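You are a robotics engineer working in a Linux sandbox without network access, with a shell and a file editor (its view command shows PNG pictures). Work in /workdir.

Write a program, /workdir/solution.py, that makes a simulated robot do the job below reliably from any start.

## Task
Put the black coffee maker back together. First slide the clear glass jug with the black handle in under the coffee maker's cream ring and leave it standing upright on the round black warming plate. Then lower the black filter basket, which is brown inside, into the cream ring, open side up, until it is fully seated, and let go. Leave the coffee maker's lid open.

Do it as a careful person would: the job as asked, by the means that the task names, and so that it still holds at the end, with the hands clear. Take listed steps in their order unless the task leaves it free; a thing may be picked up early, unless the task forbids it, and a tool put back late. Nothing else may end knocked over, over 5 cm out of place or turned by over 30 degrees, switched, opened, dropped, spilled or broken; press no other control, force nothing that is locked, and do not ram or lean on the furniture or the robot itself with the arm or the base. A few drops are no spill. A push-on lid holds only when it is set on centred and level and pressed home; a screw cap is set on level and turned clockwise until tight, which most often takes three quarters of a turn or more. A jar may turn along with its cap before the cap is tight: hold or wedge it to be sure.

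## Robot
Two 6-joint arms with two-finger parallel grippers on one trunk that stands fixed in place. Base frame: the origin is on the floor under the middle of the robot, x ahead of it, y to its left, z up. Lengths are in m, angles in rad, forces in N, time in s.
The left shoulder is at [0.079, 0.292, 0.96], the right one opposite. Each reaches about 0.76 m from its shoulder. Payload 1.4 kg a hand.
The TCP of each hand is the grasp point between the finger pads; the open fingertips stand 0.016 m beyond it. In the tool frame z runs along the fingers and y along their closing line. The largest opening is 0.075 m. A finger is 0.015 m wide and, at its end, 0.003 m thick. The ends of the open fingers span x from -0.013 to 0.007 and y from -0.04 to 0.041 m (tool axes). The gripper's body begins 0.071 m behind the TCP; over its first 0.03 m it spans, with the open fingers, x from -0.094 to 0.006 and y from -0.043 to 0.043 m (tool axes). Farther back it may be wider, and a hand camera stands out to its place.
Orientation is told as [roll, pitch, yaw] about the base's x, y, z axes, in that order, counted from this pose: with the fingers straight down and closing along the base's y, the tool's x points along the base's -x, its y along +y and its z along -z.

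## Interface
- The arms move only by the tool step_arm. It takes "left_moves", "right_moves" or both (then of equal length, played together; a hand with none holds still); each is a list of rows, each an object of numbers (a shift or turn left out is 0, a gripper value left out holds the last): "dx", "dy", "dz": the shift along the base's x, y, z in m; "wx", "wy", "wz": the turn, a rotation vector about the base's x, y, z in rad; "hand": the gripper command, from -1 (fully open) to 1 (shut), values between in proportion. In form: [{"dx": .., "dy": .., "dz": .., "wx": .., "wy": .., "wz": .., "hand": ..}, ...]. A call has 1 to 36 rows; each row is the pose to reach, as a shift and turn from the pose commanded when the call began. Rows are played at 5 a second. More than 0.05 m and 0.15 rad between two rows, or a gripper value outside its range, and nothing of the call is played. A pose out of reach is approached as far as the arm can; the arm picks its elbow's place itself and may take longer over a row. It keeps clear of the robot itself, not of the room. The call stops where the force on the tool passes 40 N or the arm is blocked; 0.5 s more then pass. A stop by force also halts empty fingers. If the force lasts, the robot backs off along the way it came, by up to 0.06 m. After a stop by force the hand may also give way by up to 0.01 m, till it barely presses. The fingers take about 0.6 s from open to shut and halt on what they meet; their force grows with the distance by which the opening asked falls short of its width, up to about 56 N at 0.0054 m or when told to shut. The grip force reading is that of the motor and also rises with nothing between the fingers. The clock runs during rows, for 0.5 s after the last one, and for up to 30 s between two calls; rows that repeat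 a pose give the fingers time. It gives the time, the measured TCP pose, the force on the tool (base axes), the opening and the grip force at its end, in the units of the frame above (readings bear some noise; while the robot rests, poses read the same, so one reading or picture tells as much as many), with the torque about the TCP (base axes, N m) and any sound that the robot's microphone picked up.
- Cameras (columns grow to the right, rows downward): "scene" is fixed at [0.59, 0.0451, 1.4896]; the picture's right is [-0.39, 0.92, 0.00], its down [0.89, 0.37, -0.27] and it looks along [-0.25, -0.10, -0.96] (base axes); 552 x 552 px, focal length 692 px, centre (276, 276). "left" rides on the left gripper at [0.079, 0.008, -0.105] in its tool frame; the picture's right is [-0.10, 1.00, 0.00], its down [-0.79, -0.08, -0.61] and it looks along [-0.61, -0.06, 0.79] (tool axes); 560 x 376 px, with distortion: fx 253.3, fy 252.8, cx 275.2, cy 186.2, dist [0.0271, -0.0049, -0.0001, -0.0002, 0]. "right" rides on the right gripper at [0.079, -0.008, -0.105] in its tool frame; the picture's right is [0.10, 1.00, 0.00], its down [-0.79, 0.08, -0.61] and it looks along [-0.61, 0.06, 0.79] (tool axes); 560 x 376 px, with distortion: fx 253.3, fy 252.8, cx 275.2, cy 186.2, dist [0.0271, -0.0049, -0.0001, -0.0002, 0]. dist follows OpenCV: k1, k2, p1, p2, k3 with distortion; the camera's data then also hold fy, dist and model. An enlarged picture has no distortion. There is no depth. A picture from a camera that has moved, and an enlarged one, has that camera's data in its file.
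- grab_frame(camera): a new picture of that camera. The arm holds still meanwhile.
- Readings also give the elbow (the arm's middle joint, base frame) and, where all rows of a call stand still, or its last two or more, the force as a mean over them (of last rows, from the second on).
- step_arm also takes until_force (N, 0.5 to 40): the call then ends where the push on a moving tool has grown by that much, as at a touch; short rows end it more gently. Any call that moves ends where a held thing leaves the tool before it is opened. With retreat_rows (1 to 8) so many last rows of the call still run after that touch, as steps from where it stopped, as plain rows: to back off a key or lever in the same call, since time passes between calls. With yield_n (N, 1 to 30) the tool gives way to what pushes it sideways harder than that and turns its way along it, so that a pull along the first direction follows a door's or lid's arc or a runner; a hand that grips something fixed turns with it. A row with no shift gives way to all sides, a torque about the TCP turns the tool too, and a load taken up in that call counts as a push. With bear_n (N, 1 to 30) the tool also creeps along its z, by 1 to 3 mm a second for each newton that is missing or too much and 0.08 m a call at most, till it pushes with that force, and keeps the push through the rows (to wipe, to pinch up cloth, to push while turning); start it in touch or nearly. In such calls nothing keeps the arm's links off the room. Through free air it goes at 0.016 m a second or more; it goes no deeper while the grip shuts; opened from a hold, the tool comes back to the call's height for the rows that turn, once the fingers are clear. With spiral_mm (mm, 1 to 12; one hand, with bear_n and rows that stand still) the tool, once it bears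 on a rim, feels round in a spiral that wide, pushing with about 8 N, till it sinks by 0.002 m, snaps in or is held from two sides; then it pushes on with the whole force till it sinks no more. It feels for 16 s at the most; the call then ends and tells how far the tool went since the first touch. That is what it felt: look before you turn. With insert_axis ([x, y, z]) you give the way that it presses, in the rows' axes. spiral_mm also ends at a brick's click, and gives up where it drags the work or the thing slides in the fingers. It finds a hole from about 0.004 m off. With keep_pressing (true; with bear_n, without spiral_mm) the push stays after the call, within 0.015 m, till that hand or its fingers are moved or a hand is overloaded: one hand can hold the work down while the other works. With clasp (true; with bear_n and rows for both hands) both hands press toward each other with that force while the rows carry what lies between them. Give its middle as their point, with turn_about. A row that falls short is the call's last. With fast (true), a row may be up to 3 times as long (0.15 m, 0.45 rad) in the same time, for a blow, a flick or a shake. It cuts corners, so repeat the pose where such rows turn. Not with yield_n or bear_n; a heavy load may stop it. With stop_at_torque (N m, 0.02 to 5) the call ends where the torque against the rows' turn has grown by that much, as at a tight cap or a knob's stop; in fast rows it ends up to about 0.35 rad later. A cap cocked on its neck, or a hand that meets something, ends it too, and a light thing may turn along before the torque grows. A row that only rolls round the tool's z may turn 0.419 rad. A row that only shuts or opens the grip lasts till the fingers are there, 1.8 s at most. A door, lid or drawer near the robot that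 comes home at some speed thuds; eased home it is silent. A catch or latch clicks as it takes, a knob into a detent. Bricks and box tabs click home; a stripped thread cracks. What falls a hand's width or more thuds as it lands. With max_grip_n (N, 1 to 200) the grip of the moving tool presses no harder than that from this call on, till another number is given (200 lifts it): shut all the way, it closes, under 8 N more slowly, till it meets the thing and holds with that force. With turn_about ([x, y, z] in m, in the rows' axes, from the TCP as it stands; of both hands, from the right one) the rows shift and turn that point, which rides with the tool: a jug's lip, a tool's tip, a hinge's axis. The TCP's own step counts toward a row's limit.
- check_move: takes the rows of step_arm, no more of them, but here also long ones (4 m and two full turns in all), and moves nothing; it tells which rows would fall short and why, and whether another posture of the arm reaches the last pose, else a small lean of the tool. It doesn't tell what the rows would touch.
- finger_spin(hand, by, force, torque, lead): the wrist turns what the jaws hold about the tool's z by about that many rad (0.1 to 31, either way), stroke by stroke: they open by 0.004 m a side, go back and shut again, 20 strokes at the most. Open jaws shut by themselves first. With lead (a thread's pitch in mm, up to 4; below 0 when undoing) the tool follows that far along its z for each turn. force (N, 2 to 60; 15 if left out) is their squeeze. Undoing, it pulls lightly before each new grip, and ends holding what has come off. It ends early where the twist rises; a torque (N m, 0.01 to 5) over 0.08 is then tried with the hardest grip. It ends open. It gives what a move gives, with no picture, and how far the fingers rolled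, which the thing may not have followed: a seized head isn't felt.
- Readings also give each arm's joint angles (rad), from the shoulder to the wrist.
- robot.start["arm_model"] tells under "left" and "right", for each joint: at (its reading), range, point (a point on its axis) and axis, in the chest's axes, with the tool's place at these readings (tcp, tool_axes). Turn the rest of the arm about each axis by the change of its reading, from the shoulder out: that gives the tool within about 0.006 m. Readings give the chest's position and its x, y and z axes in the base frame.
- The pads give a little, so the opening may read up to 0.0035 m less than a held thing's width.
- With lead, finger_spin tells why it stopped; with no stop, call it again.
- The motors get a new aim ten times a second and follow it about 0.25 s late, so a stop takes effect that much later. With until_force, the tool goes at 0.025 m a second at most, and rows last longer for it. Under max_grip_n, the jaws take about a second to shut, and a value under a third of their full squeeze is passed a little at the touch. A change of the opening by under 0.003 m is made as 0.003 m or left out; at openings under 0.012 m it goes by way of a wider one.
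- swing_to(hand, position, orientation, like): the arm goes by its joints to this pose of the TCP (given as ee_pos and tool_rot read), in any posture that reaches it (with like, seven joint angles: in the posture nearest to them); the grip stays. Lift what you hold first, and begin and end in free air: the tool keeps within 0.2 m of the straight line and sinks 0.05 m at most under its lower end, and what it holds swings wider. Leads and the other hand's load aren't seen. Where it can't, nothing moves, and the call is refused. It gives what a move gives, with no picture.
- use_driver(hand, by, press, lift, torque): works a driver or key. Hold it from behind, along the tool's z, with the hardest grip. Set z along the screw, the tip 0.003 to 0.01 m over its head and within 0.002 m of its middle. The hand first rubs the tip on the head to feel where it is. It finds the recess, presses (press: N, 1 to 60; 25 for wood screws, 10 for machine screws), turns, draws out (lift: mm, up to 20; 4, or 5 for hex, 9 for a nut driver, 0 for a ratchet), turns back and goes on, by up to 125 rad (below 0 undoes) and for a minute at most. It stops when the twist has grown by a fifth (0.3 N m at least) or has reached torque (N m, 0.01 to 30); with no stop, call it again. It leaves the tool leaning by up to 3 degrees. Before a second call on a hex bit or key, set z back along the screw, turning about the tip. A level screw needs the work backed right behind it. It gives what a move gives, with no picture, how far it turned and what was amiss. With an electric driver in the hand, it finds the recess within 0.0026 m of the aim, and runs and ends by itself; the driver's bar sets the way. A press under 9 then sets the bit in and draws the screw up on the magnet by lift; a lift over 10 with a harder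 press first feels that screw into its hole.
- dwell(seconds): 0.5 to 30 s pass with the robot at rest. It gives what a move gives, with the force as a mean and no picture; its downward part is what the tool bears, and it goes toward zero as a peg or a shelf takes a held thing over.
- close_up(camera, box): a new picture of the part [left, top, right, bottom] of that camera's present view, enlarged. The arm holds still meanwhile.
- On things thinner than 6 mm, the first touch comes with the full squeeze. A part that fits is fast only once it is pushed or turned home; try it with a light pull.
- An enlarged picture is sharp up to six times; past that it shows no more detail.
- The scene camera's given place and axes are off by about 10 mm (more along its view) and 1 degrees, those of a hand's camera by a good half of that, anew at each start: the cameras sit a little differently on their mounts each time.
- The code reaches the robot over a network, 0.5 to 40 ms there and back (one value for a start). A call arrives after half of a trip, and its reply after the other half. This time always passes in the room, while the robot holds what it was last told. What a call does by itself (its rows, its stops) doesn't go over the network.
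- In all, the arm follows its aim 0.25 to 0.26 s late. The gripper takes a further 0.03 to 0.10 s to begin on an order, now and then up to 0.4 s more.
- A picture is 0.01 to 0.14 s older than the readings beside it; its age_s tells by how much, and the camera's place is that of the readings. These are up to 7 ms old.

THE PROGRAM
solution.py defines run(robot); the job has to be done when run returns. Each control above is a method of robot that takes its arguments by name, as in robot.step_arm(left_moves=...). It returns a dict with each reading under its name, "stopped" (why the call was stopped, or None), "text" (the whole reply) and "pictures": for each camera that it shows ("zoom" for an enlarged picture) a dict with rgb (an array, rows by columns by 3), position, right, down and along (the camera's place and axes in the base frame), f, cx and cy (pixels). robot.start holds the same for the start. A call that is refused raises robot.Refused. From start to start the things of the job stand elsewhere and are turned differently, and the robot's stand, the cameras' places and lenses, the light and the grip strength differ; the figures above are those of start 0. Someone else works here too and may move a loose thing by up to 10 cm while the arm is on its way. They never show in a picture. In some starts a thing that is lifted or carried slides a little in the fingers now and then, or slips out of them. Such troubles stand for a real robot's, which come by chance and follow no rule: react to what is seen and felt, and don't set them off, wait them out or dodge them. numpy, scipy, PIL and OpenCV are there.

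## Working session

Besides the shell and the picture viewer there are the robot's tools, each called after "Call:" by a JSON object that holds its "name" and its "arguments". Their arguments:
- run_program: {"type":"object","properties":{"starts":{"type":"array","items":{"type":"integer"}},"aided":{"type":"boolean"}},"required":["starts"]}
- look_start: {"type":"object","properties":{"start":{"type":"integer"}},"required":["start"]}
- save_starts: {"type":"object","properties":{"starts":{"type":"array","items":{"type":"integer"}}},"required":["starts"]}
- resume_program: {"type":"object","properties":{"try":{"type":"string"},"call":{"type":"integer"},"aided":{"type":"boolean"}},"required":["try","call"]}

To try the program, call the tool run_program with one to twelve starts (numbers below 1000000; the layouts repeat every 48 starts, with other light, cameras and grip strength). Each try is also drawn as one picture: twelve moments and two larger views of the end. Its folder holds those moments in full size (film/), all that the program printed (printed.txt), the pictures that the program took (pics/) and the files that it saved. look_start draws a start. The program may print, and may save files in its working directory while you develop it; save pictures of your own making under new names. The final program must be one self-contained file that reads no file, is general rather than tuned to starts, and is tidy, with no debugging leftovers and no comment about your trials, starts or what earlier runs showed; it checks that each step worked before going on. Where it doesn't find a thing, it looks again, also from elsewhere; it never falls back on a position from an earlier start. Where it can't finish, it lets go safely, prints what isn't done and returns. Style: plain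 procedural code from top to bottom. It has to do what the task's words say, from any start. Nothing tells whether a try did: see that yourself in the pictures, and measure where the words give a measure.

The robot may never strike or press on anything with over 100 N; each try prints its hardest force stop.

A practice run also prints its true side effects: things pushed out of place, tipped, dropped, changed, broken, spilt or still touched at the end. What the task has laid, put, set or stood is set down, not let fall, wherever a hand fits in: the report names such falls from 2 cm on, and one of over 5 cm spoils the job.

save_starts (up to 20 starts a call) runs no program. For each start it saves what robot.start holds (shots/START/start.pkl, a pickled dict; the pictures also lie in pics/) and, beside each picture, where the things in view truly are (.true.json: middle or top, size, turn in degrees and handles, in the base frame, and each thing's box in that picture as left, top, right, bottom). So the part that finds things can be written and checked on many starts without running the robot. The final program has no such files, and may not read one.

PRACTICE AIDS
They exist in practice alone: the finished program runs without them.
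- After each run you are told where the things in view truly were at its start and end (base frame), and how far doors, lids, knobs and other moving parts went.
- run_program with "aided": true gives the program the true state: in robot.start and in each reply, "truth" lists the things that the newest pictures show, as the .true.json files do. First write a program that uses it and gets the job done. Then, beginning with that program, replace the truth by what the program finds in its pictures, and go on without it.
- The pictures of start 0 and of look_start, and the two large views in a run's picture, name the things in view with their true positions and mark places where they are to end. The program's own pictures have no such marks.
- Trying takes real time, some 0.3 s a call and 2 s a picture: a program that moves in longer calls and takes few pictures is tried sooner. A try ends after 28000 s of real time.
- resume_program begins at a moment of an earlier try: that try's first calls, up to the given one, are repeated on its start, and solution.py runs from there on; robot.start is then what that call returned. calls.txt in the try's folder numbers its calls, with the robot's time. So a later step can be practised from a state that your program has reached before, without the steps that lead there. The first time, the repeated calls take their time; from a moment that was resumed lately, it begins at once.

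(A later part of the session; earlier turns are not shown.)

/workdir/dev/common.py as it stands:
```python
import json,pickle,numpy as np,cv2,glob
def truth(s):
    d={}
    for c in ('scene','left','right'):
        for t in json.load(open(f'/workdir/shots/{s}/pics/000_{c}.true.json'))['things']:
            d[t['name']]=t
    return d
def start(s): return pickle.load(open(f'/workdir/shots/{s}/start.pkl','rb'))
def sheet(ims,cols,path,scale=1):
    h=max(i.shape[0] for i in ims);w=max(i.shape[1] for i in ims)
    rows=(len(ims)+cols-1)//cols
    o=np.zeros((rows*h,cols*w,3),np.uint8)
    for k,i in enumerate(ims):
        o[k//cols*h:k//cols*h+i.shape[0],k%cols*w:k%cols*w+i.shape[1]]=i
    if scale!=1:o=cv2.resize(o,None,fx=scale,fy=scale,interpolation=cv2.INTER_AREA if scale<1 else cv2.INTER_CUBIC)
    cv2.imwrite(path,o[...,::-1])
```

View /workdir/view/a.png

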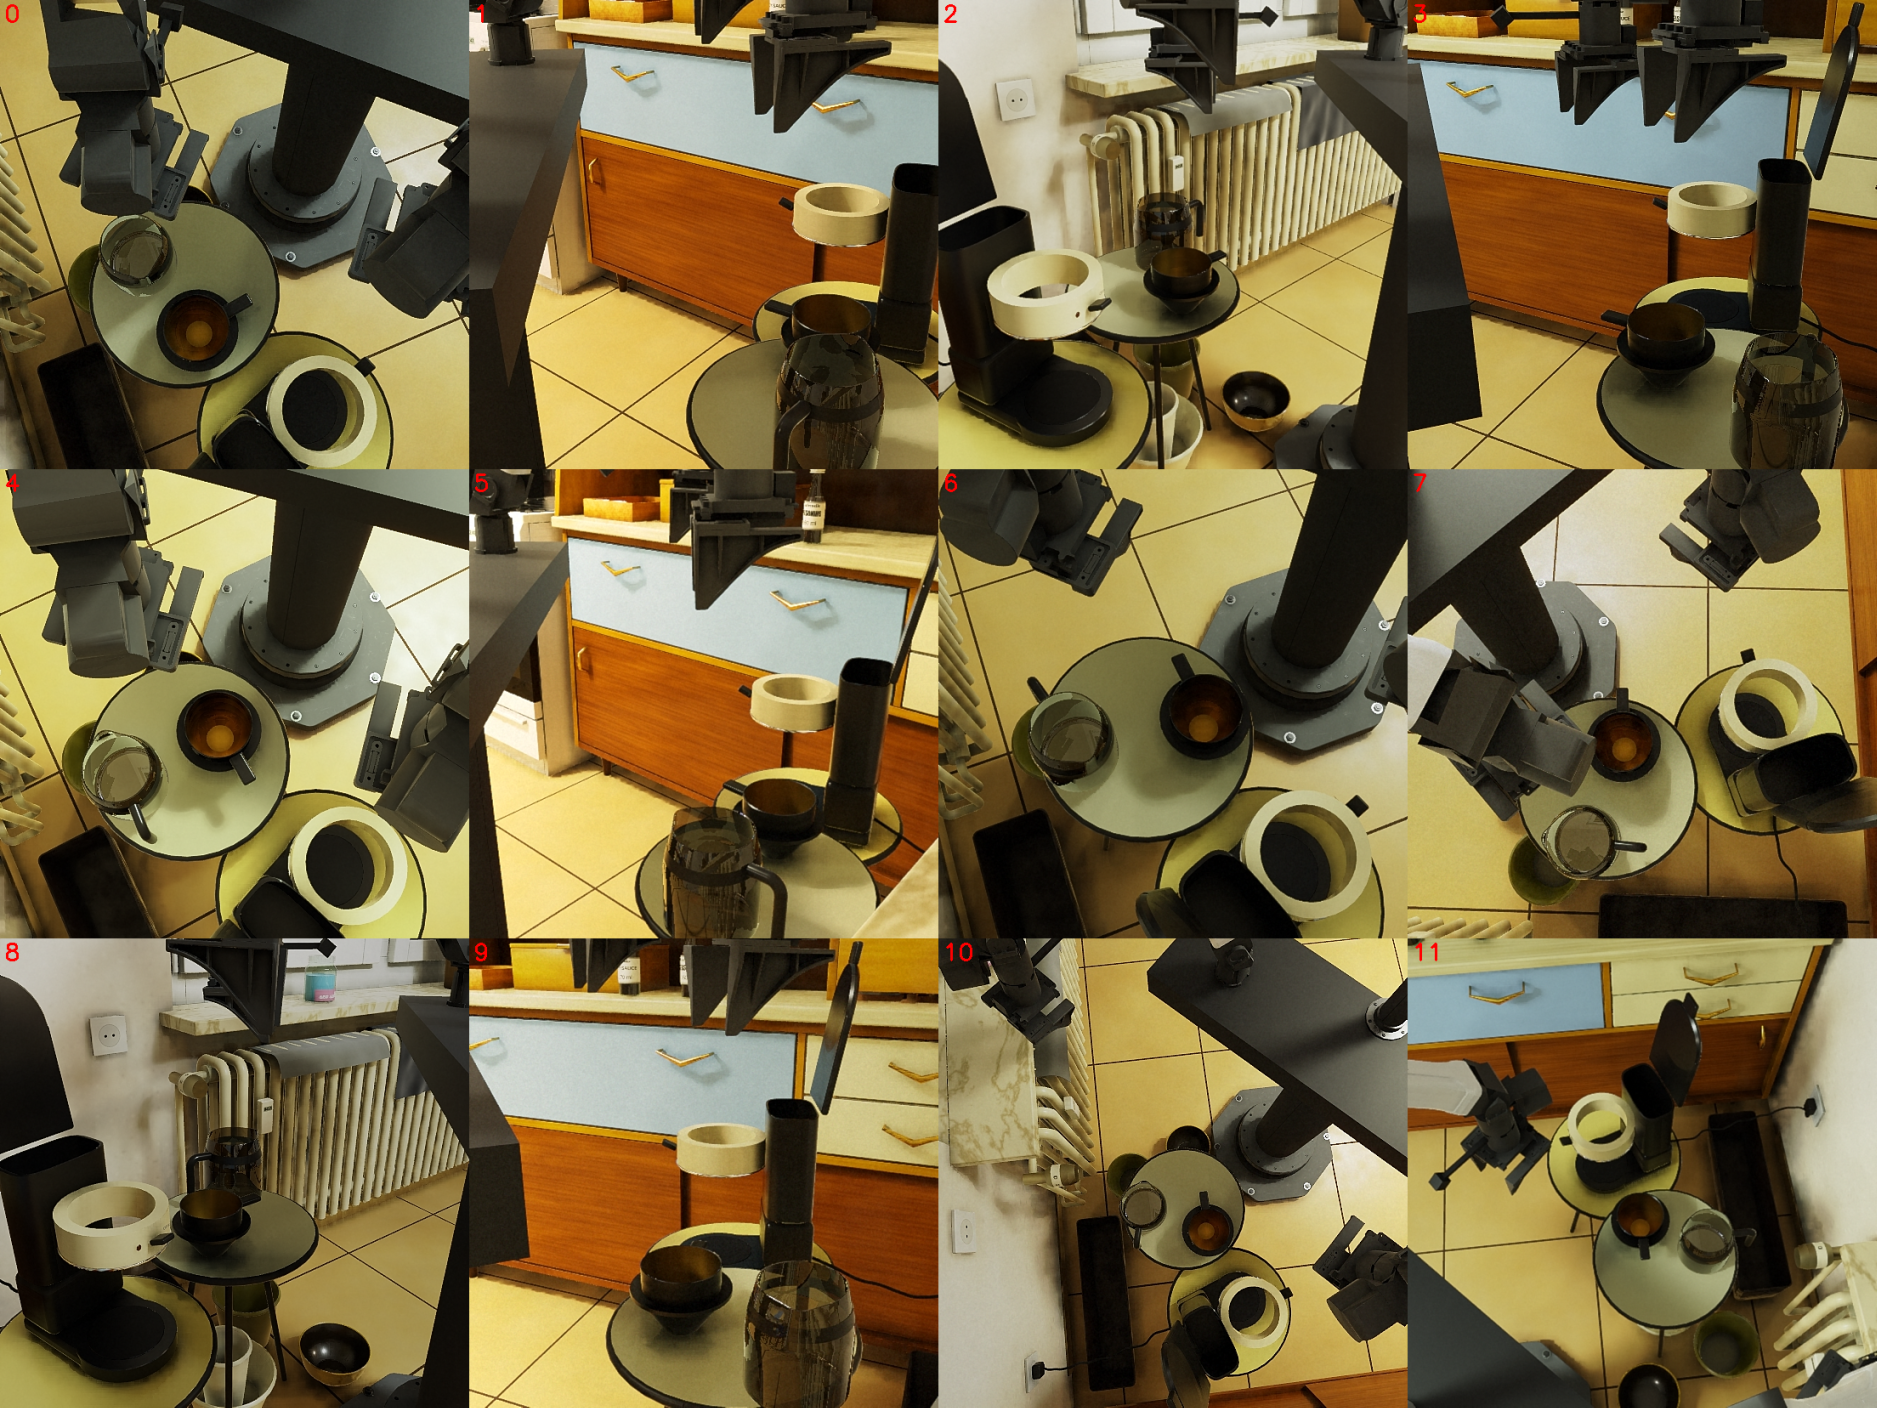

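```bash
cd /workdir/dev; python3 -c "
from common import *
ims=[]
for s in range(12,36):
    im=start(s)['pictures']['scene']['rgb'].copy();cv2.putText(im,str(s),(5,25),0,0.9,(255,0,0),2);ims.append(im)
sheet(ims,6,'../view/a.png',0.6)
ims=[]
for s in range(0,9):
  for c in ('left','right'):
    im=start(s)['pictures'][c]['rgb'].copy();cv2.putText(im,str(s)+c,(5,25),0,0.9,(255,0,0),2);ims.append(im)
sheet(ims,4,'../view/b.png',0.8)
for s in range(36):
    t=truth(s);st=start(s)
    print(s,st['left_ee_pos'],st['right_ee_pos'],st['left_tool_rot'],st['right_tool_rot'],t.get('high side table',{}).get('centre'), st['pictures']['left']['f'],st['pictures']['left']['rgb'].shape,st['pictures']['scene']['f'], st['pictures']['scene']['rgb'].shape)
for s in range(36):
    t=truth(s)
    if 'coffee maker' in t: print(s,t['coffee maker'])
"
```

```text
0 [0.3609, 0.1613, 0.9146] [0.3689, -0.1412, 0.8677] [0.003, -0.003, -0.001] [0.009, -0.004, 0.0] [0.453, -0.099, 0.239] 253.3 (376, 560, 3) 691.6 (552, 552, 3)
1 [0.344, 0.1964, 0.9138] [0.3728, -0.1287, 0.8764] [0.005, -0.007, 0.002] [0.007, -0.002, 0.002] None 253.3 (376, 560, 3) 758.3 (552, 552, 3)
2 [0.3595, 0.1654, 0.9177] [0.3851, -0.0825, 0.8274] [0.002, -0.007, -0.001] [0.007, 0.0, 0.003] [0.488, -0.064, 0.239] 253.3 (376, 560, 3) 609.6 (552, 552, 3)
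3 [0.354, 0.1769, 0.8212] [0.3754, -0.1237, 0.8686] [0.002, -0.007, -0.002] [0.009, -0.005, 0.002] None 253.3 (376, 560, 3) 757.6 (552, 552, 3)
4 [0.419, 0.1743, 0.876] [0.3737, -0.1255, 0.9012] [0.005, -0.009, -0.002] [0.011, -0.003, 0.003] None 253.3 (376, 560, 3) 738.3 (552, 552, 3)
5 [0.3516, 0.1822, 0.9125] [0.3616, -0.1578, 0.8938] [0.004, -0.011, 0.0] [0.007, 0.0, 0.0] None 253.3 (376, 560, 3) 738.9 (552, 552, 3)
6 [0.377, 0.1217, 0.868] [0.3865, -0.2418, 0.8671] [0.0, -0.014, -0.003] [0.007, -0.006, 0.003] [0.453, -0.17, 0.239] 253.3 (376, 560, 3) 753.0 (552, 552, 3)
7 [0.3491, 0.1856, 0.8858] [0.3658, -0.1485, 0.8367] [0.006, -0.004, 0.0] [0.008, -0.003, 0.002] [0.453, -0.099, 0.239] 253.3 (376, 560, 3) 658.9 (552, 552, 3)
8 [0.3546, 0.1738, 0.9043] [0.3952, -0.1522, 0.8332] [0.003, -0.007, -0.002] [0.011, -0.003, 0.002] [0.453, -0.099, 0.239] 253.3 (376, 560, 3) 607.4 (552, 552, 3)
9 [0.3477, 0.1887, 0.9037] [0.3887, -0.1644, 0.8882] [0.003, -0.007, 0.0] [0.008, -0.005, 0.002] None 253.3 (376, 560, 3) 758.3 (552, 552, 3)
10 [0.3561, 0.1753, 0.9234] [0.3452, -0.5081, 0.8762] [-0.002, -0.018, -0.002] [-0.009, 0.004, -0.003] None 253.3 (376, 560, 3) 480.9 (552, 552, 3)
11 [0.3546, 0.176, 0.8208] [0.3427, -0.5099, 0.8634] [0.003, -0.007, -0.002] [-0.011, -0.007, -0.003] None 253.3 (376, 560, 3) 758.3 (552, 552, 3)
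12 [0.3671, 0.1474, 0.8595] [0.3707, -0.1372, 0.9191] [0.002, -0.007, -0.004] [0.011, -0.007, 0.0] None 253.3 (376, 560, 3) 726.9 (552, 552, 3)
13 [0.3663, 0.1495, 0.853] [0.3727, -0.127, 0.9106] [0.005, -0.003, 0.0] [0.007, 0.0, 0.002] None 253.3 (376, 560, 3) 617.9 (552, 552, 3)
14 [0.437, 0.1999, 0.8459] [0.416, -0.174, 0.8163] [0.005, -0.004, -0.002] [0.01, -0.002, 0.0] [0.523, -0.099, 0.239] 253.3 (376, 560, 3) 613.3 (552, 552, 3)
15 [0.3587, 0.1643, 0.8648] [0.3602, -0.1611, 0.918] [0.005, -0.002, -0.004] [0.007, -0.002, 0.0] None 253.3 (376, 560, 3) 664.3 (552, 552, 3)
16 [0.3968, 0.1798, 0.8908] [0.3902, -0.153, 0.833] [0.005, -0.005, 0.0] [0.01, -0.004, 0.0] [0.453, -0.17, 0.239] 253.3 (376, 560, 3) 673.7 (552, 552, 3)
17 [0.3578, 0.1731, 0.8522] [0.4157, -0.1809, 0.8813] [0.0, -0.017, 0.0] [0.011, -0.004, 0.0] None 253.3 (376, 560, 3) 591.9 (552, 552, 3)
18 [0.3812, 0.1822, 0.8504] [0.3448, -0.192, 0.9178] [0.003, -0.012, 0.0] [0.007, -0.002, -0.002] None 253.3 (376, 560, 3) 618.6 (552, 552, 3)
19 [0.3402, 0.2005, 0.905] [0.3767, -0.1156, 0.9063] [0.003, -0.001, -0.002] [0.007, -0.002, 0.005] None 253.3 (376, 560, 3) 688.5 (552, 552, 3)
20 [0.3547, 0.2693, 0.92] [0.3867, -0.0747, 0.8223] [0.007, 0.011, 0.0] [-0.009, 0.0, 0.005] [0.488, -0.064, 0.239] 253.3 (376, 560, 3) 620.5 (552, 552, 3)
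21 [0.4012, 0.2243, 0.89] [0.3806, -0.1028, 0.8842] [0.007, -0.002, -0.004] [0.011, -0.002, 0.004] None 253.3 (376, 560, 3) 719.9 (552, 552, 3)
22 [0.386, 0.1966, 0.8194] [0.3673, -0.1459, 0.8703] [0.007, -0.004, 0.0] [0.007, 0.001, -0.002] [0.417, -0.134, 0.239] 253.3 (376, 560, 3) 758.3 (552, 552, 3)
23 [0.3839, 0.2218, 0.866] [0.3626, -0.1592, 0.8432] [0.005, -0.005, 0.0] [0.01, -0.009, 0.0] [0.453, -0.099, 0.239] 253.3 (376, 560, 3) 640.1 (552, 552, 3)
24 [0.3712, 0.1379, 0.8477] [0.3691, -0.1386, 0.9232] [0.0, -0.009, 0.0] [0.007, 0.0, 0.0] None 253.3 (376, 560, 3) 607.5 (552, 552, 3)
25 [0.3874, 0.2725, 0.8202] [0.3809, -0.0901, 0.835] [0.005, -0.012, 0.0] [-0.002, 0.014, 0.003] [0.488, -0.064, 0.239] 253.3 (376, 560, 3) 629.2 (552, 552, 3)
26 [0.38, 0.113, 0.8407] [0.3553, -0.1666, 0.8774] [0.0, -0.012, -0.002] [0.002, 0.011, -0.002] [0.417, -0.134, 0.239] 253.3 (376, 560, 3) 674.0 (552, 552, 3)
27 [0.3504, 0.1786, 0.8595] [0.3829, -0.0932, 0.8454] [0.009, 0.01, 0.0] [0.012, -0.002, 0.003] [0.488, -0.064, 0.239] 253.3 (376, 560, 3) 758.3 (552, 552, 3)
28 [0.3559, 0.1755, 0.831] [0.362, -0.1549, 0.9157] [0.003, -0.011, 0.0] [0.007, 0.004, 0.0] None 253.3 (376, 560, 3) 604.9 (552, 552, 3)
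29 [0.3634, 0.21, 0.8637] [0.3817, -0.1009, 0.8902] [0.011, 0.009, 0.0] [0.009, -0.003, 0.002] None 253.3 (376, 560, 3) 758.3 (552, 552, 3)
30 [0.3543, 0.1751, 0.8963] [0.3551, -0.4954, 0.8314] [0.007, -0.004, -0.002] [-0.005, 0.003, -0.002] None 253.3 (376, 560, 3) 758.3 (552, 552, 3)
31 [0.42, 0.256, 0.889] [0.3803, -0.1732, 0.867] [0.009, 0.01, 0.002] [0.01, -0.003, 0.002] [0.453, -0.099, 0.239] 253.3 (376, 560, 3) 570.1 (552, 552, 3)
32 [0.4371, 0.2211, 0.8359] [0.3692, -0.1412, 0.8492] [0.007, 0.0, 0.0] [0.009, -0.005, 0.0] [0.417, -0.134, 0.239] 253.3 (376, 560, 3) 600.8 (552, 552, 3)
33 [0.3916, 0.1729, 0.908] [0.3671, -0.1422, 0.9115] [0.005, -0.007, 0.0] [0.007, 0.0, 0.004] None 253.3 (376, 560, 3) 758.3 (552, 552, 3)
34 [0.4323, 0.2226, 0.839] [0.3766, -0.1128, 0.9136] [0.005, -0.007, 0.0] [0.007, 0.003, 0.003] None 253.3 (376, 560, 3) 703.5 (552, 552, 3)
35 [0.3756, 0.1237, 0.897] [0.3642, -0.1535, 0.8829] [0.002, -0.007, -0.002] [0.012, -0.009, 0.0] None 253.3 (376, 560, 3) 758.3 (552, 552, 3)
3 {'name': 'coffee maker', 'centre': [0.628, 0.186, 0.561], 'size': [0.148, 0.224, 0.283], 'yaw': -115.0, 'tilt': 0, 'foot_top_z': [0.42, 0.703], 'box': [353, 127, 501, 253]}
4 {'name': 'coffee maker', 'centre': [0.592, 0.151, 0.561], 'size': [0.148, 0.224, 0.283], 'yaw': -115.0, 'tilt': 0, 'foot_top_z': [0.42, 0.703], 'box': [328, 127, 477, 266]}
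6 {'name': 'coffee maker', 'centre': [0.592, 0.08, 0.561], 'size': [0.148, 0.224, 0.283], 'yaw': -115.0, 'tilt': 0, 'foot_top_z': [0.42, 0.703], 'box': [347, 111, 510, 275]}
12 {'name': 'coffee maker', 'centre': [0.592, 0.151, 0.561], 'size': [0.148, 0.224, 0.283], 'yaw': -115.0, 'tilt': 0, 'foot_top_z': [0.42, 0.703], 'box': [333, 119, 482, 268]}
13 {'name': 'coffee maker', 'centre': [0.592, 0.151, 0.561], 'size': [0.148, 0.224, 0.283], 'yaw': -115.0, 'tilt': 0, 'foot_top_z': [0.42, 0.703], 'box': [324, 100, 470, 248]}
14 {'name': 'coffee maker', 'centre': [0.663, 0.151, 0.561], 'size': [0.148, 0.224, 0.283], 'yaw': -115.0, 'tilt': 0, 'foot_top_z': [0.42, 0.703], 'box': [347, 125, 524, 309]}
22 {'name': 'coffee maker', 'centre': [0.557, 0.115, 0.561], 'size': [0.148, 0.224, 0.283], 'yaw': -115.0, 'tilt': 0, 'foot_top_z': [0.42, 0.703], 'box': [316, 66, 477, 242]}
23 {'name': 'coffee maker', 'centre': [0.592, 0.151, 0.561], 'size': [0.148, 0.224, 0.283], 'yaw': -115.0, 'tilt': 0, 'foot_top_z': [0.42, 0.703], 'box': [344, 136, 499, 298]}
24 {'name': 'coffee maker', 'centre': [0.557, 0.115, 0.561], 'size': [0.148, 0.224, 0.283], 'yaw': -115.0, 'tilt': 0, 'foot_top_z': [0.42, 0.703], 'box': [325, 113, 472, 259]}
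25 {'name': 'coffee maker', 'centre': [0.628, 0.186, 0.561], 'size': [0.148, 0.224, 0.283], 'yaw': -115.0, 'tilt': 0, 'foot_top_z': [0.42, 0.703], 'box': [331, 109, 502, 247]}
26 {'name': 'coffee maker', 'centre': [0.557, 0.115, 0.561], 'size': [0.148, 0.224, 0.283], 'yaw': -115.0, 'tilt': 0, 'foot_top_z': [0.42, 0.703], 'box': [332, 85, 500, 252]}
28 {'name': 'coffee maker', 'centre': [0.592, 0.151, 0.561], 'size': [0.148, 0.224, 0.283], 'yaw': -115.0, 'tilt': 0, 'foot_top_z': [0.42, 0.703], 'box': [321, 104, 461, 245]}
32 {'name': 'coffee maker', 'centre': [0.557, 0.115, 0.561], 'size': [0.148, 0.224, 0.283], 'yaw': -115.0, 'tilt': 0, 'foot_top_z': [0.42, 0.703], 'box': [328, 94, 503, 265]}
34 {'name': 'coffee maker', 'centre': [0.592, 0.151, 0.561], 'size': [0.148, 0.224, 0.283], 'yaw': -115.0, 'tilt': 0, 'foot_top_z': [0.42, 0.703], 'box': [317, 96, 463, 240]}
```

View /workdir/view/a.png

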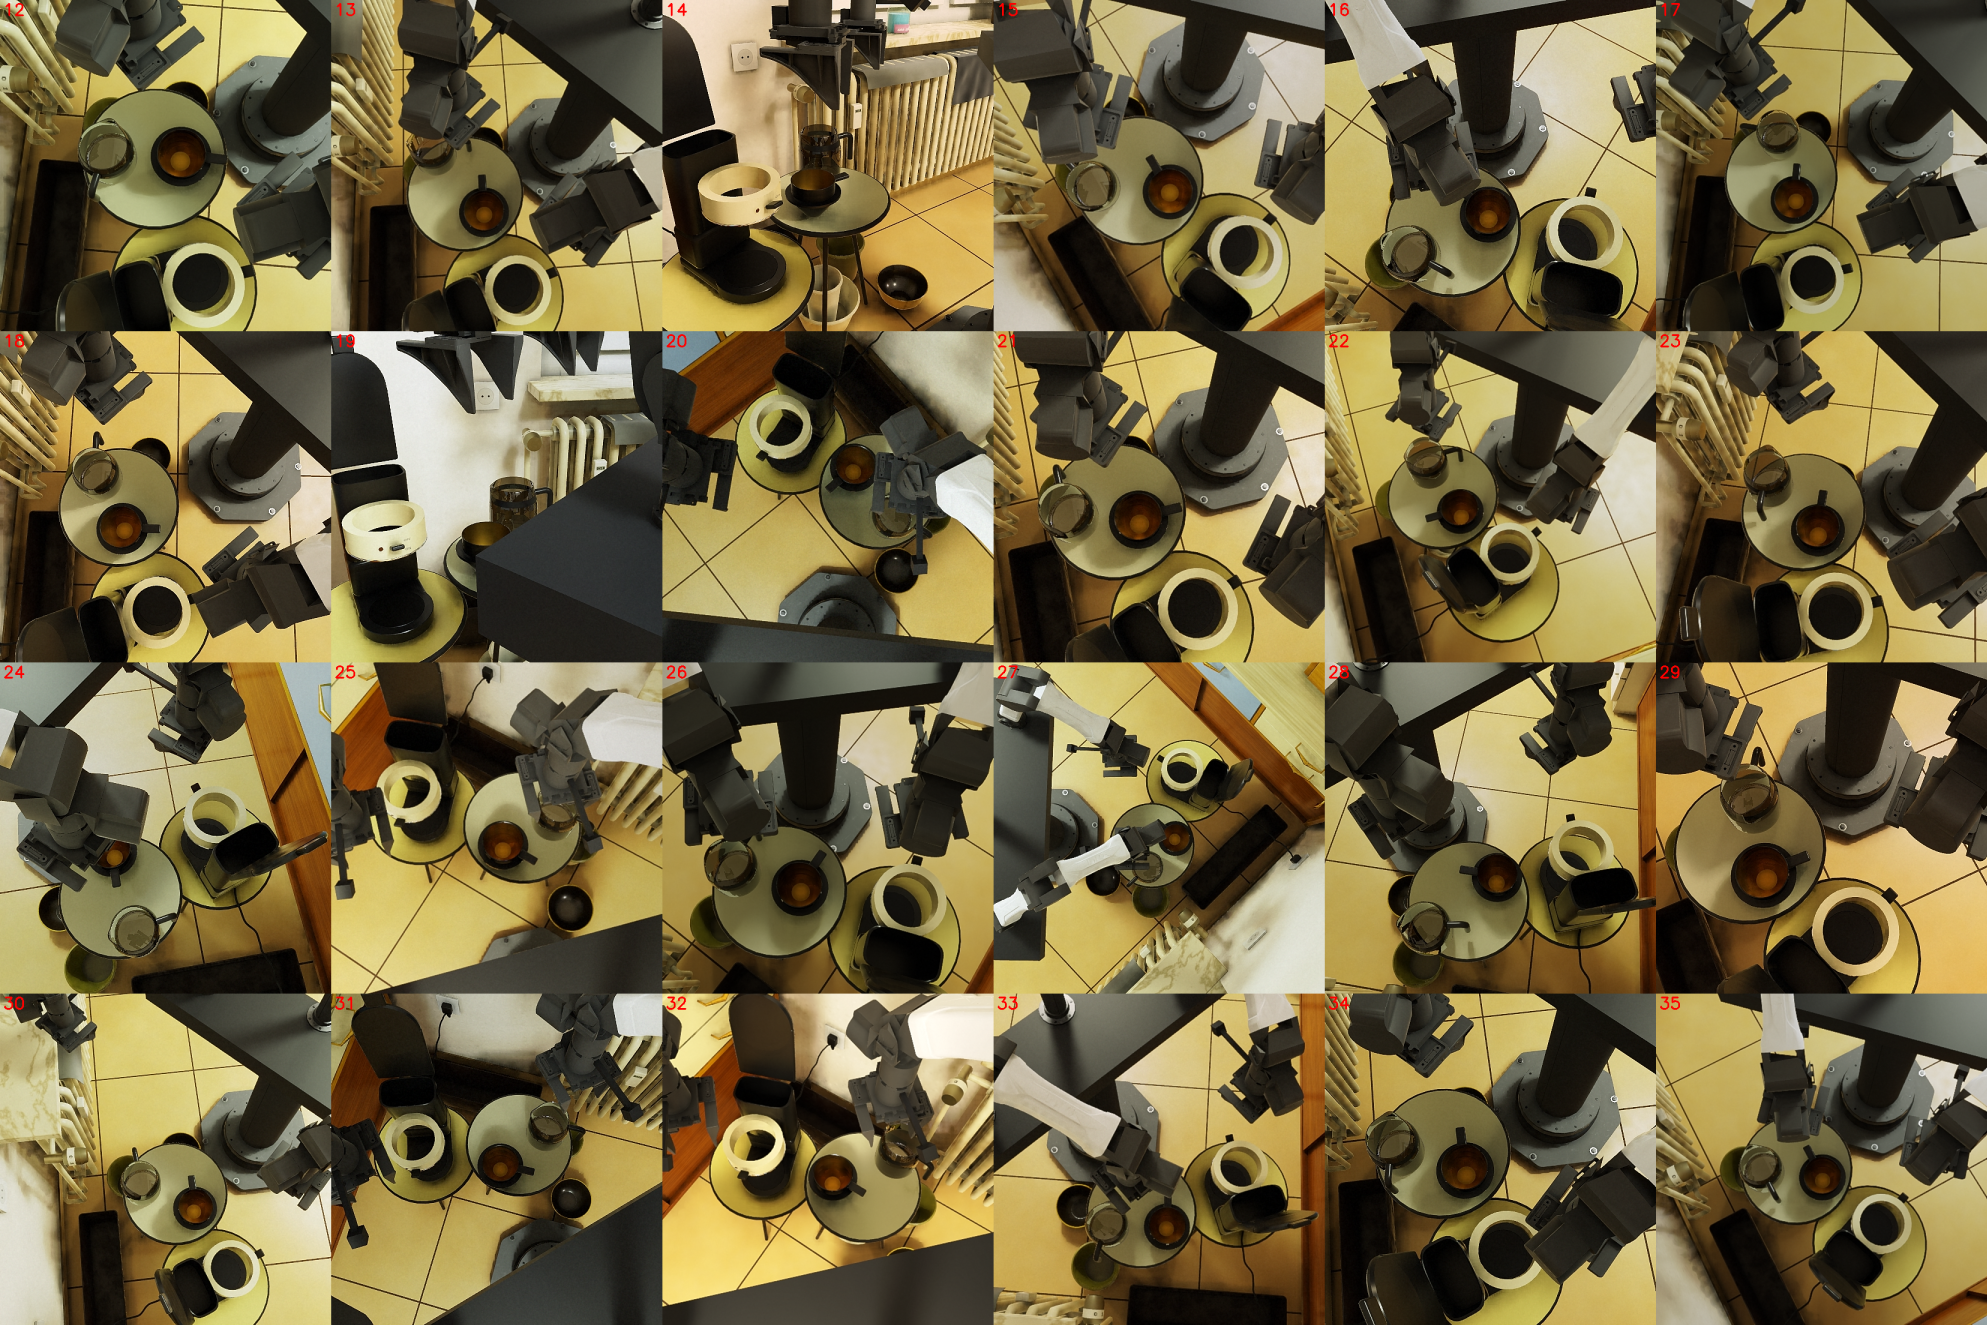

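View /workdir/view/b.png

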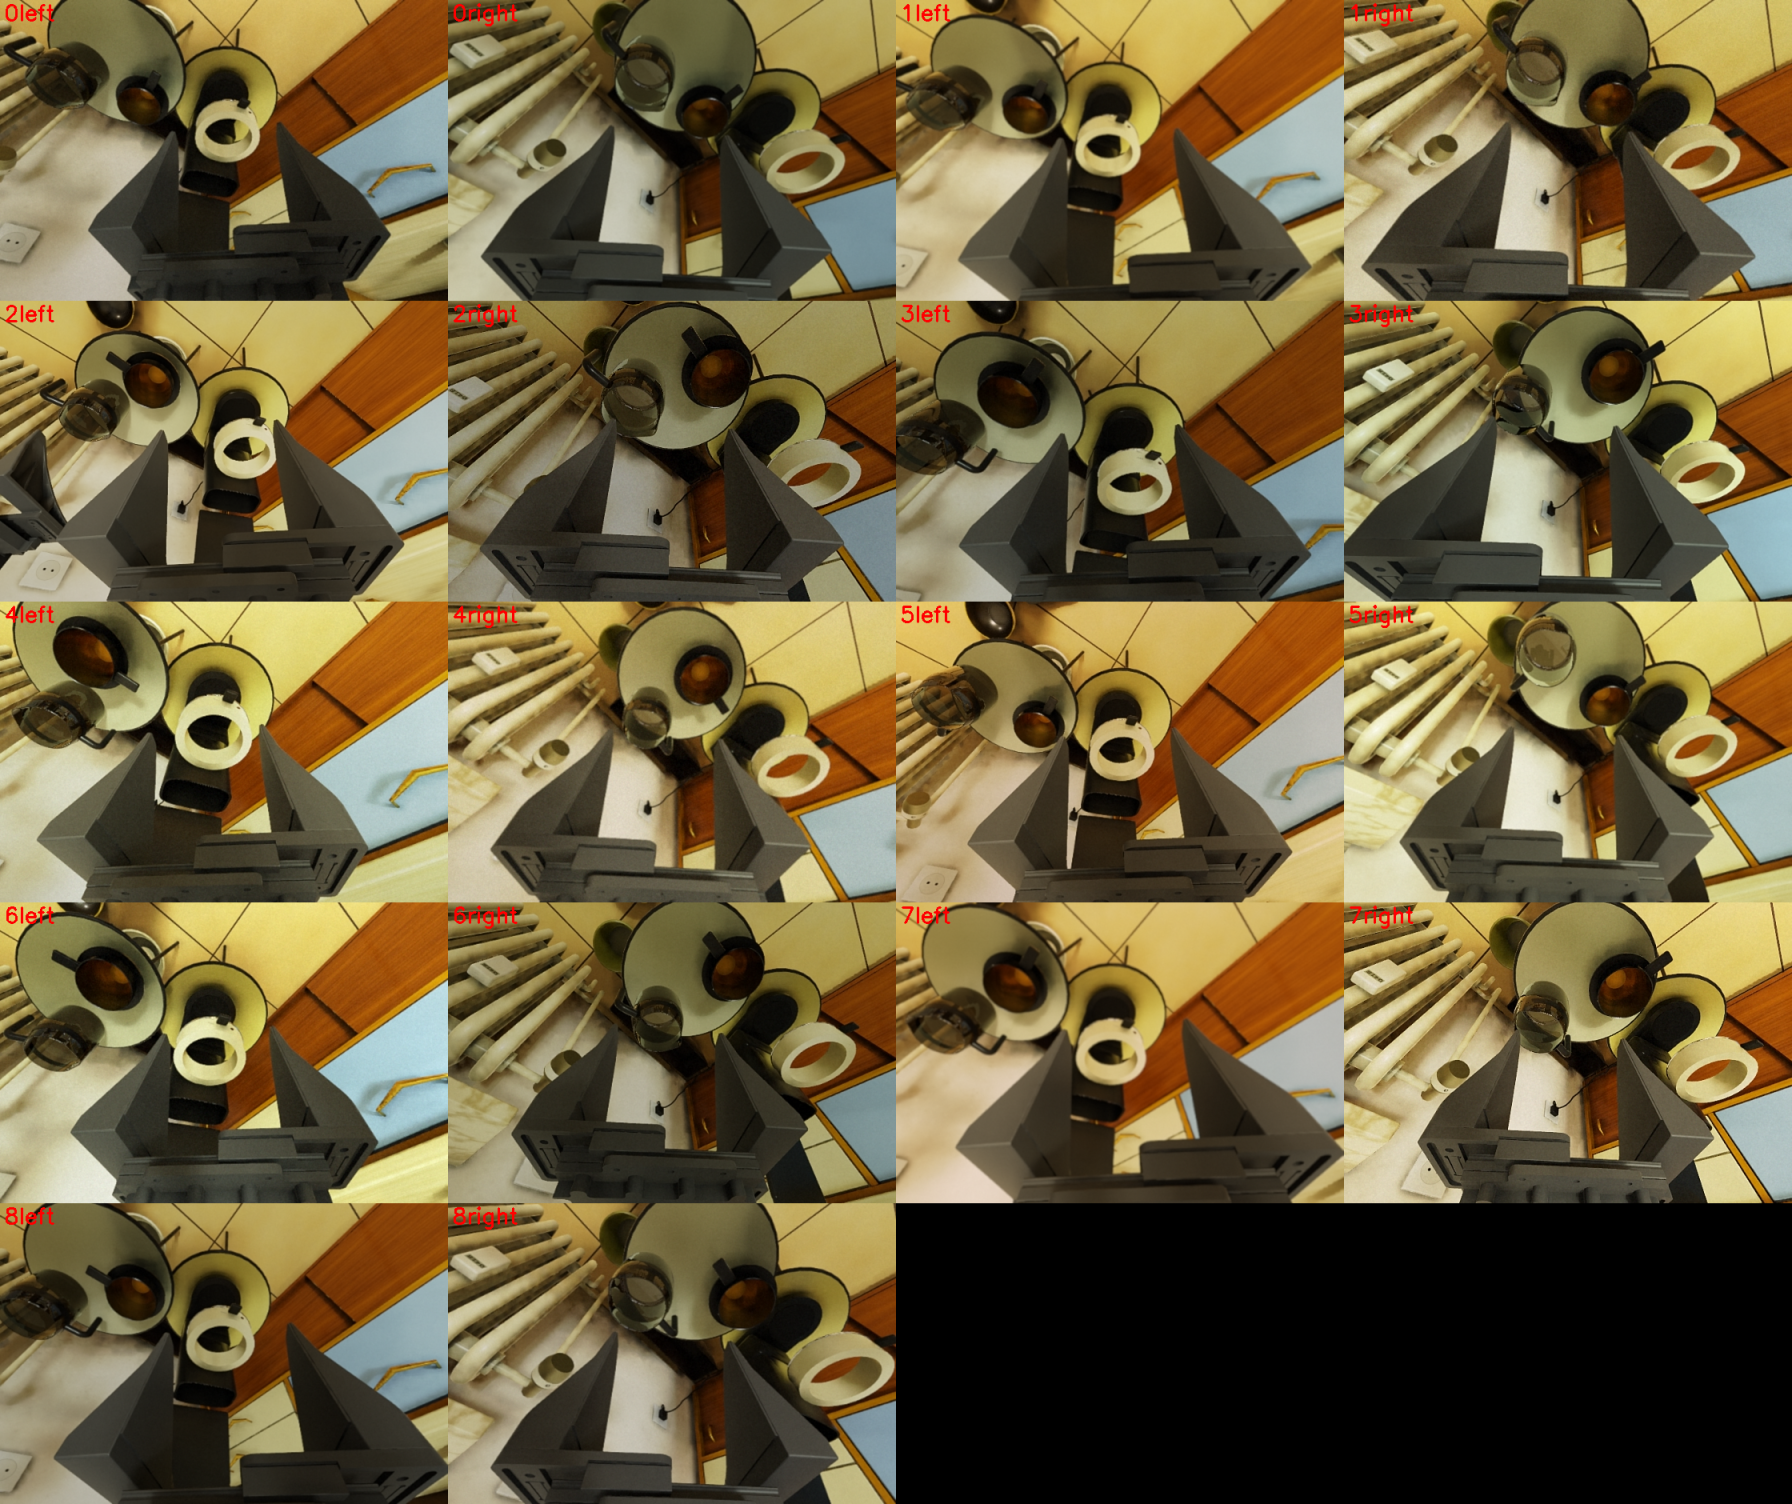

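```bash
cd /workdir; cat > solution.py <<'E'
import numpy as np, pickle
def run(robot):
    st=robot.start
    print(st.keys()); print(st['truth'])
    p=st['pictures']['scene']
    def proj(X):
        d=np.array(X)-p['position']
        return p['cx']+p['f']*d@p['right']/(d@p['along']),p['cy']+p['f']*d@p['down']/(d@p['along']),p['f']/(d@p['along'])
    tr=st['truth']
    if isinstance(tr,dict): 
        th={}
        for k,v in tr.items():
            for t in (v['things'] if isinstance(v,dict) else v): th[t['name']]=t
    else: th={t['name']:t for t in tr}
    out=[]
    for n,c,r in (('jug',th['coffee jug']['centre'],0.11),('basket',th['filter basket']['centre'],0.10),('ring',np.array(th['basket holder']['top'])+[0,0,0.03],0.11),('plate',th['warming plate']['top'],0.13)):
        u,v,s=proj(c);h=r*s
        u=np.clip(u,h,552-h);v=np.clip(v,h,552-h)
        try:
            z=robot.close_up(camera='scene',box=[int(u-h),int(v-h),int(u+h),int(v+h)])
            print(n,z['text'],{k:(v if k!='rgb' else v.shape) for k,v in z['pictures']['zoom'].items()})
        except robot.Refused as e: print(e)
E
```

```text
(no output)
```

Call:
{"name": "run_program", "arguments": {"starts": [2,5,9], "aided": true}}

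```text
start 2: the program ran to its end; ended at 0 s after 4 calls; force stops 0; side effects: none; picture: runs/004_start2/film.png
truly, at the start (base frame, m): coffee jug middle [0.457, -0.165, 0.547], turned -135.0 degrees; warming plate top [0.591, 0.203, 0.449], turned -115.0 degrees; filter basket middle [0.416, -0.004, 0.526], turned -138.0 degrees; basket holder top [0.591, 0.203, 0.603], turned -115.0 degrees; coffee maker switch middle [0.514, 0.239, 0.639], turned to 0.0 degrees (shut 0.0, open 50.0); radiator valve middle [0.619, -0.322, 0.668], turned to 0.0 degrees (shut 0.0, open 250.0); coffee maker lid middle [0.748, 0.13, 0.819], turned to 100.0 degrees (shut 0.0, open 100.0); high side table middle [0.488, -0.064, 0.239], turned -135.0 degrees
truly, at the end (base frame, m): coffee jug middle [0.457, -0.165, 0.547], turned -135.0 degrees; warming plate top [0.591, 0.203, 0.449], turned -115.0 degrees; filter basket middle [0.416, -0.004, 0.526], turned -138.0 degrees; basket holder top [0.591, 0.203, 0.603], turned -115.0 degrees; coffee maker switch middle [0.514, 0.239, 0.639], turned to 0.0 degrees (shut 0.0, open 50.0); radiator valve middle [0.619, -0.322, 0.668], turned to 0.0 degrees (shut 0.0, open 250.0); coffee maker lid middle [0.748, 0.13, 0.819], turned to 100.0 degrees (shut 0.0, open 100.0); high side table middle [0.488, -0.064, 0.239], turned -135.0 degrees
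truly, parts that move: coffee maker switch turns from 0 (shut) to 50 (open) degrees: 0 at the start, 0 to 0 on the way, 0 at the end; radiator valve turns from 0 (shut) to 250 (open) degrees: 0 at the start, 0 to 0 on the way, 0 at the end; coffee maker lid turns from 0 (shut) to 100 (open) degrees: 100 at the start, 100 to 100 on the way, 100 at the end
35], 'yaw': -135.0, 'tilt': 0, 'foot_top_z': [0.48, 0.615], 'handles': [[0.404, -0.218, 0.55]]}, {'name': 'warming plate', 'top': [0.591, 0.203, 0.449], 'size': [0.08, 0.08], 'yaw': -115.0}, {'name': 'filter basket', 'centre': [0.416, -0.004, 0.526], 'size': [0.164, 0.132, 0.092], 'yaw': -138.0, 'tilt': 0, 'foot_top_z': [0.48, 0.572], 'handles': [[0.369, -0.047, 0.555]]}, {'name': 'basket holder', 'top': [0.591, 0.203, 0.603], 'size': [0.06, 0.06], 'yaw': -115.0}, {'name': 'coffee maker switch', 'centre': [0.514, 0.239, 0.639], 'handles': [[0.51, 0.241, 0.642]], 'moves': 'turns', 'axis': [-0.42, -0.91, 0.0], 'pivot': [0.524, 0.234, 0.634], 'now': 0.0, 'shut_open': [0.0, 50.0]}, {'name': 'radiator valve', 'centre': [0.619, -0.322, 0.668], 'handles': [[0.614, -0.317, 0.668]], 'moves': 'turns', 'axis': [-0.71, 0.71, 0.0], 'pivot': [0.643, -0.346, 0.668], 'now': 0.0, 'shut_open': [0.0, 250.0]}, {'name': 'coffee maker lid', 'centre': [0.748, 0.13, 0.819], 'handles': [[0.769, 0.12, 0.946]], 'moves': 'turns', 'axis': [0.42, 0.91, 0.0], 'pivot': [0.729, 0.139, 0.71], 'now': 100.0, 'shut_open': [0.0, 100.0]}, {'name': 'high side table', 'centre': [0.488, -0.064, 0.239], 'size': [0.32, 0.312, 0.482], 'yaw': -135.0, 'tilt': 0, 'foot_top_z': [-0.002, 0.48]}]
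jug 4.28 times; it has an f, cx and cy of its own {'position': array([0.3729, 0.7685, 1.0013]), 'right': array([-0.9972, -0.0754,  0.    ]), 'down': array([-0.0343,  0.4536, -0.8906]), 'along': array([ 0.0672, -0.888 , -0.4549]), 'f': 2608.7, 'cx': 312.4, 'cy': 333.8, 'age_s': 0.04, 'rgb': (552, 552, 3)}
basket 4.09 times; it has an f, cx and cy of its own {'position': array([0.3729, 0.7685, 1.0013]), 'right': array([-0.9972, -0.0754,  0.    ]), 'down': array([-0.0343,  0.4536, -0.8906]), 'along': array([ 0.0672, -0.888 , -0.4549]), 'f': 2492.7, 'cx': 237.2, 'cy': 81.8, 'age_s': 0.037, 'rgb': (552, 552, 3)}
ring 2.82 times; it has an f, cx and cy of its own {'position': array([0.3729, 0.7685, 1.0013]), 'right': array([-0.9972, -0.0754,  0.    ]), 'down': array([-0.0343,  0.4536, -0.8906]), 'along': array([ 0.0672, -0.888 , -0.4549]), 'f': 1716.9, 'cx': 715.3, 'cy': 115.5, 'age_s': 0.024, 'rgb': (552, 552, 3)}
plate 2.67 times; it has an f, cx and cy of its own {'position': array([0.3729, 0.7685, 1.0013]), 'right': array([-0.9972, -0.0754,  0.    ]), 'down': array([-0.0343,  0.4536, -0.8906]), 'along': array([ 0.0672, -0.888 , -0.4549]), 'f': 1625.7, 'cx': 646.7, 'cy': -184.0, 'age_s': 0.054, 'rgb': (552, 552, 3)}

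start 5: the program ran to its end; ended at 0 s after 4 calls; force stops 0; side effects: none; picture: runs/004_start5/film.png
truly, at the start (base frame, m): coffee jug middle [0.397, -0.196, 0.547], turned -47.0 degrees; warming plate top [0.556, 0.168, 0.449], turned -115.0 degrees; filter basket middle [0.481, -0.024, 0.526], turned 133.0 degrees; basket holder top [0.556, 0.168, 0.603], turned -115.0 degrees; coffee maker switch middle [0.478, 0.204, 0.639], turned to 0.0 degrees (shut 0.0, open 50.0); radiator valve middle [0.584, -0.357, 0.668], turned to 0.0 degrees (shut 0.0, open 250.0); coffee maker lid middle [0.713, 0.094, 0.819], turned to 100.0 degrees (shut 0.0, open 100.0)
truly, at the end (base frame, m): coffee jug middle [0.397, -0.196, 0.547], turned -47.0 degrees; warming plate top [0.556, 0.168, 0.449], turned -115.0 degrees; filter basket middle [0.481, -0.024, 0.526], turned 133.0 degrees; basket holder top [0.556, 0.168, 0.603], turned -115.0 degrees; coffee maker switch middle [0.478, 0.204, 0.639], turned to 0.0 degrees (shut 0.0, open 50.0); radiator valve middle [0.584, -0.357, 0.668], turned to 0.0 degrees (shut 0.0, open 250.0); coffee maker lid middle [0.713, 0.094, 0.819], turned to 100.0 degrees (shut 0.0, open 100.0)
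truly, parts that move: coffee maker switch turns from 0 (shut) to 50 (open) degrees: 0 at the start, 0 to 0 on the way, 0 at the end; radiator valve turns from 0 (shut) to 250 (open) degrees: 0 at the start, 0 to 0 on the way, 0 at the end; coffee maker lid turns from 0 (shut) to 100 (open) degrees: 100 at the start, 100 to 100 on the way, 100 at the end
 'chest axes', 'truth', 'pictures', 'arm_model'])
[{'name': 'coffee jug', 'centre': [0.397, -0.196, 0.547], 'size': [0.168, 0.12, 0.135], 'yaw': -47.0, 'tilt': 0, 'foot_top_z': [0.48, 0.615], 'handles': [[0.448, -0.251, 0.55]]}, {'name': 'warming plate', 'top': [0.556, 0.168, 0.449], 'size': [0.08, 0.08], 'yaw': -115.0}, {'name': 'filter basket', 'centre': [0.481, -0.024, 0.526], 'size': [0.164, 0.132, 0.092], 'yaw': 133.0, 'tilt': 0, 'foot_top_z': [0.48, 0.572], 'handles': [[0.437, 0.023, 0.555]]}, {'name': 'basket holder', 'top': [0.556, 0.168, 0.603], 'size': [0.06, 0.06], 'yaw': -115.0}, {'name': 'coffee maker switch', 'centre': [0.478, 0.204, 0.639], 'handles': [[0.474, 0.206, 0.642]], 'moves': 'turns', 'axis': [-0.42, -0.91, 0.0], 'pivot': [0.489, 0.199, 0.634], 'now': 0.0, 'shut_open': [0.0, 50.0]}, {'name': 'radiator valve', 'centre': [0.584, -0.357, 0.668], 'handles': [[0.578, -0.352, 0.668]], 'moves': 'turns', 'axis': [-0.71, 0.71, 0.0], 'pivot': [0.608, -0.382, 0.668], 'now': 0.0, 'shut_open': [0.0, 250.0]}, {'name': 'coffee maker lid', 'centre': [0.713, 0.094, 0.819], 'handles': [[0.733, 0.085, 0.946]], 'moves': 'turns', 'axis': [0.42, 0.91, 0.0], 'pivot': [0.694, 0.103, 0.71], 'now': 100.0, 'shut_open': [0.0, 100.0]}]
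jug 2.49 times; it has an f, cx and cy of its own {'position': array([ 0.2971, -0.7927,  1.0163]), 'right': array([ 0.9949, -0.1011,  0.    ]), 'down': array([-0.0374, -0.368 , -0.9291]), 'along': array([ 0.094 ,  0.9243, -0.3699]), 'f': 1837.3, 'cx': 180.3, 'cy': -134.3, 'age_s': 0.088, 'rgb': (552, 552, 3)}
basket 3.39 times; it has an f, cx and cy of its own {'position': array([ 0.2971, -0.7927,  1.0163]), 'right': array([ 0.9949, -0.1011,  0.    ]), 'down': array([-0.0374, -0.368 , -0.9291]), 'along': array([ 0.094 ,  0.9243, -0.3699]), 'f': 2502.4, 'cx': -11.9, 'cy': -179.5, 'age_s': 0.085, 'rgb': (552, 552, 3)}
ring 3.56 times; it has an f, cx and cy of its own {'position': array([ 0.2971, -0.7927,  1.0163]), 'right': array([ 0.9949, -0.1011,  0.    ]), 'down': array([-0.0374, -0.368 , -0.9291]), 'along': array([ 0.094 ,  0.9243, -0.3699]), 'f': 2631.5, 'cx': -122.9, 'cy': 295.6, 'age_s': 0.092, 'rgb': (552, 552, 3)}
plate 3.23 times; it has an f, cx and cy of its own {'position': array([ 0.2971, -0.7927,  1.0163]), 'right': array([ 0.9949, -0.1011,  0.    ]), 'down': array([-0.0374, -0.368 , -0.9291]), 'along': array([ 0.094 ,  0.9243, -0.3699]), 'f': 2385.3, 'cx': -64.6, 'cy': -71.0, 'age_s': 0.089, 'rgb': (552, 552, 3)}

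start 9: the program ran to its end; ended at 0 s after 4 calls; force stops 0; side effects: none; picture: runs/004_start9/film.png
truly, at the start (base frame, m): coffee jug middle [0.476, -0.221, 0.547], turned 56.0 degrees; warming plate top [0.556, 0.168, 0.449], turned -115.0 degrees; filter basket middle [0.399, -0.062, 0.526], turned 52.0 degrees; basket holder top [0.556, 0.168, 0.603], turned -115.0 degrees; coffee maker switch middle [0.478, 0.204, 0.639], turned to 0.0 degrees (shut 0.0, open 50.0); radiator valve middle [0.584, -0.357, 0.668], turned to 0.0 degrees (shut 0.0, open 250.0); coffee maker lid middle [0.713, 0.094, 0.819], turned to 100.0 degrees (shut 0.0, open 100.0)
truly, at the end (base frame, m): coffee jug middle [0.476, -0.221, 0.547], turned 56.0 degrees; warming plate top [0.556, 0.168, 0.449], turned -115.0 degrees; filter basket middle [0.399, -0.062, 0.526], turned 52.0 degrees; basket holder top [0.556, 0.168, 0.603], turned -115.0 degrees; coffee maker switch middle [0.478, 0.204, 0.639], turned to 0.0 degrees (shut 0.0, open 50.0); radiator valve middle [0.584, -0.357, 0.668], turned to 0.0 degrees (shut 0.0, open 250.0); coffee maker lid middle [0.713, 0.094, 0.819], turned to 100.0 degrees (shut 0.0, open 100.0)
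truly, parts that move: coffee maker switch turns from 0 (shut) to 50 (open) degrees: 0 at the start, 0 to 0 on the way, 0 at the end; radiator valve turns from 0 (shut) to 250 (open) degrees: 0 at the start, 0 to 0 on the way, 0 at the end; coffee maker lid turns from 0 (shut) to 100 (open) degrees: 100 at the start, 100 to 100 on the way, 100 at the end
n', 'chest axes', 'truth', 'pictures', 'arm_model'])
[{'name': 'coffee jug', 'centre': [0.476, -0.221, 0.547], 'size': [0.168, 0.12, 0.135], 'yaw': 56.0, 'tilt': 0, 'foot_top_z': [0.48, 0.615], 'handles': [[0.518, -0.159, 0.55]]}, {'name': 'warming plate', 'top': [0.556, 0.168, 0.449], 'size': [0.08, 0.08], 'yaw': -115.0}, {'name': 'filter basket', 'centre': [0.399, -0.062, 0.526], 'size': [0.164, 0.132, 0.092], 'yaw': 52.0, 'tilt': 0, 'foot_top_z': [0.48, 0.572], 'handles': [[0.439, -0.011, 0.555]]}, {'name': 'basket holder', 'top': [0.556, 0.168, 0.603], 'size': [0.06, 0.06], 'yaw': -115.0}, {'name': 'coffee maker switch', 'centre': [0.478, 0.204, 0.639], 'handles': [[0.474, 0.206, 0.642]], 'moves': 'turns', 'axis': [-0.42, -0.91, 0.0], 'pivot': [0.489, 0.199, 0.634], 'now': 0.0, 'shut_open': [0.0, 50.0]}, {'name': 'radiator valve', 'centre': [0.584, -0.357, 0.668], 'handles': [[0.578, -0.352, 0.668]], 'moves': 'turns', 'axis': [-0.71, 0.71, 0.0], 'pivot': [0.608, -0.382, 0.668], 'now': 0.0, 'shut_open': [0.0, 250.0]}, {'name': 'coffee maker lid', 'centre': [0.713, 0.094, 0.819], 'handles': [[0.733, 0.085, 0.946]], 'moves': 'turns', 'axis': [0.42, 0.91, 0.0], 'pivot': [0.694, 0.103, 0.71], 'now': 100.0, 'shut_open': [0.0, 100.0]}]
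jug 2.43 times; it has an f, cx and cy of its own {'position': array([ 0.1277, -0.7597,  0.9632]), 'right': array([ 0.9172, -0.3985,  0.    ]), 'down': array([-0.1331, -0.3063, -0.9426]), 'along': array([ 0.3757,  0.8645, -0.3339]), 'f': 1844.0, 'cx': 14.6, 'cy': -119.2, 'age_s': 0.079, 'rgb': (552, 552, 3)}
basket 3.08 times; it has an f, cx and cy of its own {'position': array([ 0.1277, -0.7597,  0.9632]), 'right': array([ 0.9172, -0.3985,  0.    ]), 'down': array([-0.1331, -0.3063, -0.9426]), 'along': array([ 0.3757,  0.8645, -0.3339]), 'f': 2338.5, 'cx': 357.7, 'cy': -168.1, 'age_s': 0.089, 'rgb': (552, 552, 3)}
ring 3.54 times; it has an f, cx and cy of its own {'position': array([ 0.1277, -0.7597,  0.9632]), 'right': array([ 0.9172, -0.3985,  0.    ]), 'down': array([-0.1331, -0.3063, -0.9426]), 'along': array([ 0.3757,  0.8645, -0.3339]), 'f': 2683.2, 'cx': 219.4, 'cy': 352.1, 'age_s': 0.099, 'rgb': (552, 552, 3)}
plate 3.17 times; it has an f, cx and cy of its own {'position': array([ 0.1277, -0.7597,  0.9632]), 'right': array([ 0.9172, -0.3985,  0.    ]), 'down': array([-0.1331, -0.3063, -0.9426]), 'along': array([ 0.3757,  0.8645, -0.3339]), 'f': 2405.7, 'cx': 228.4, 'cy': -27.0, 'age_s': 0.109, 'rgb': (552, 552, 3)}
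```

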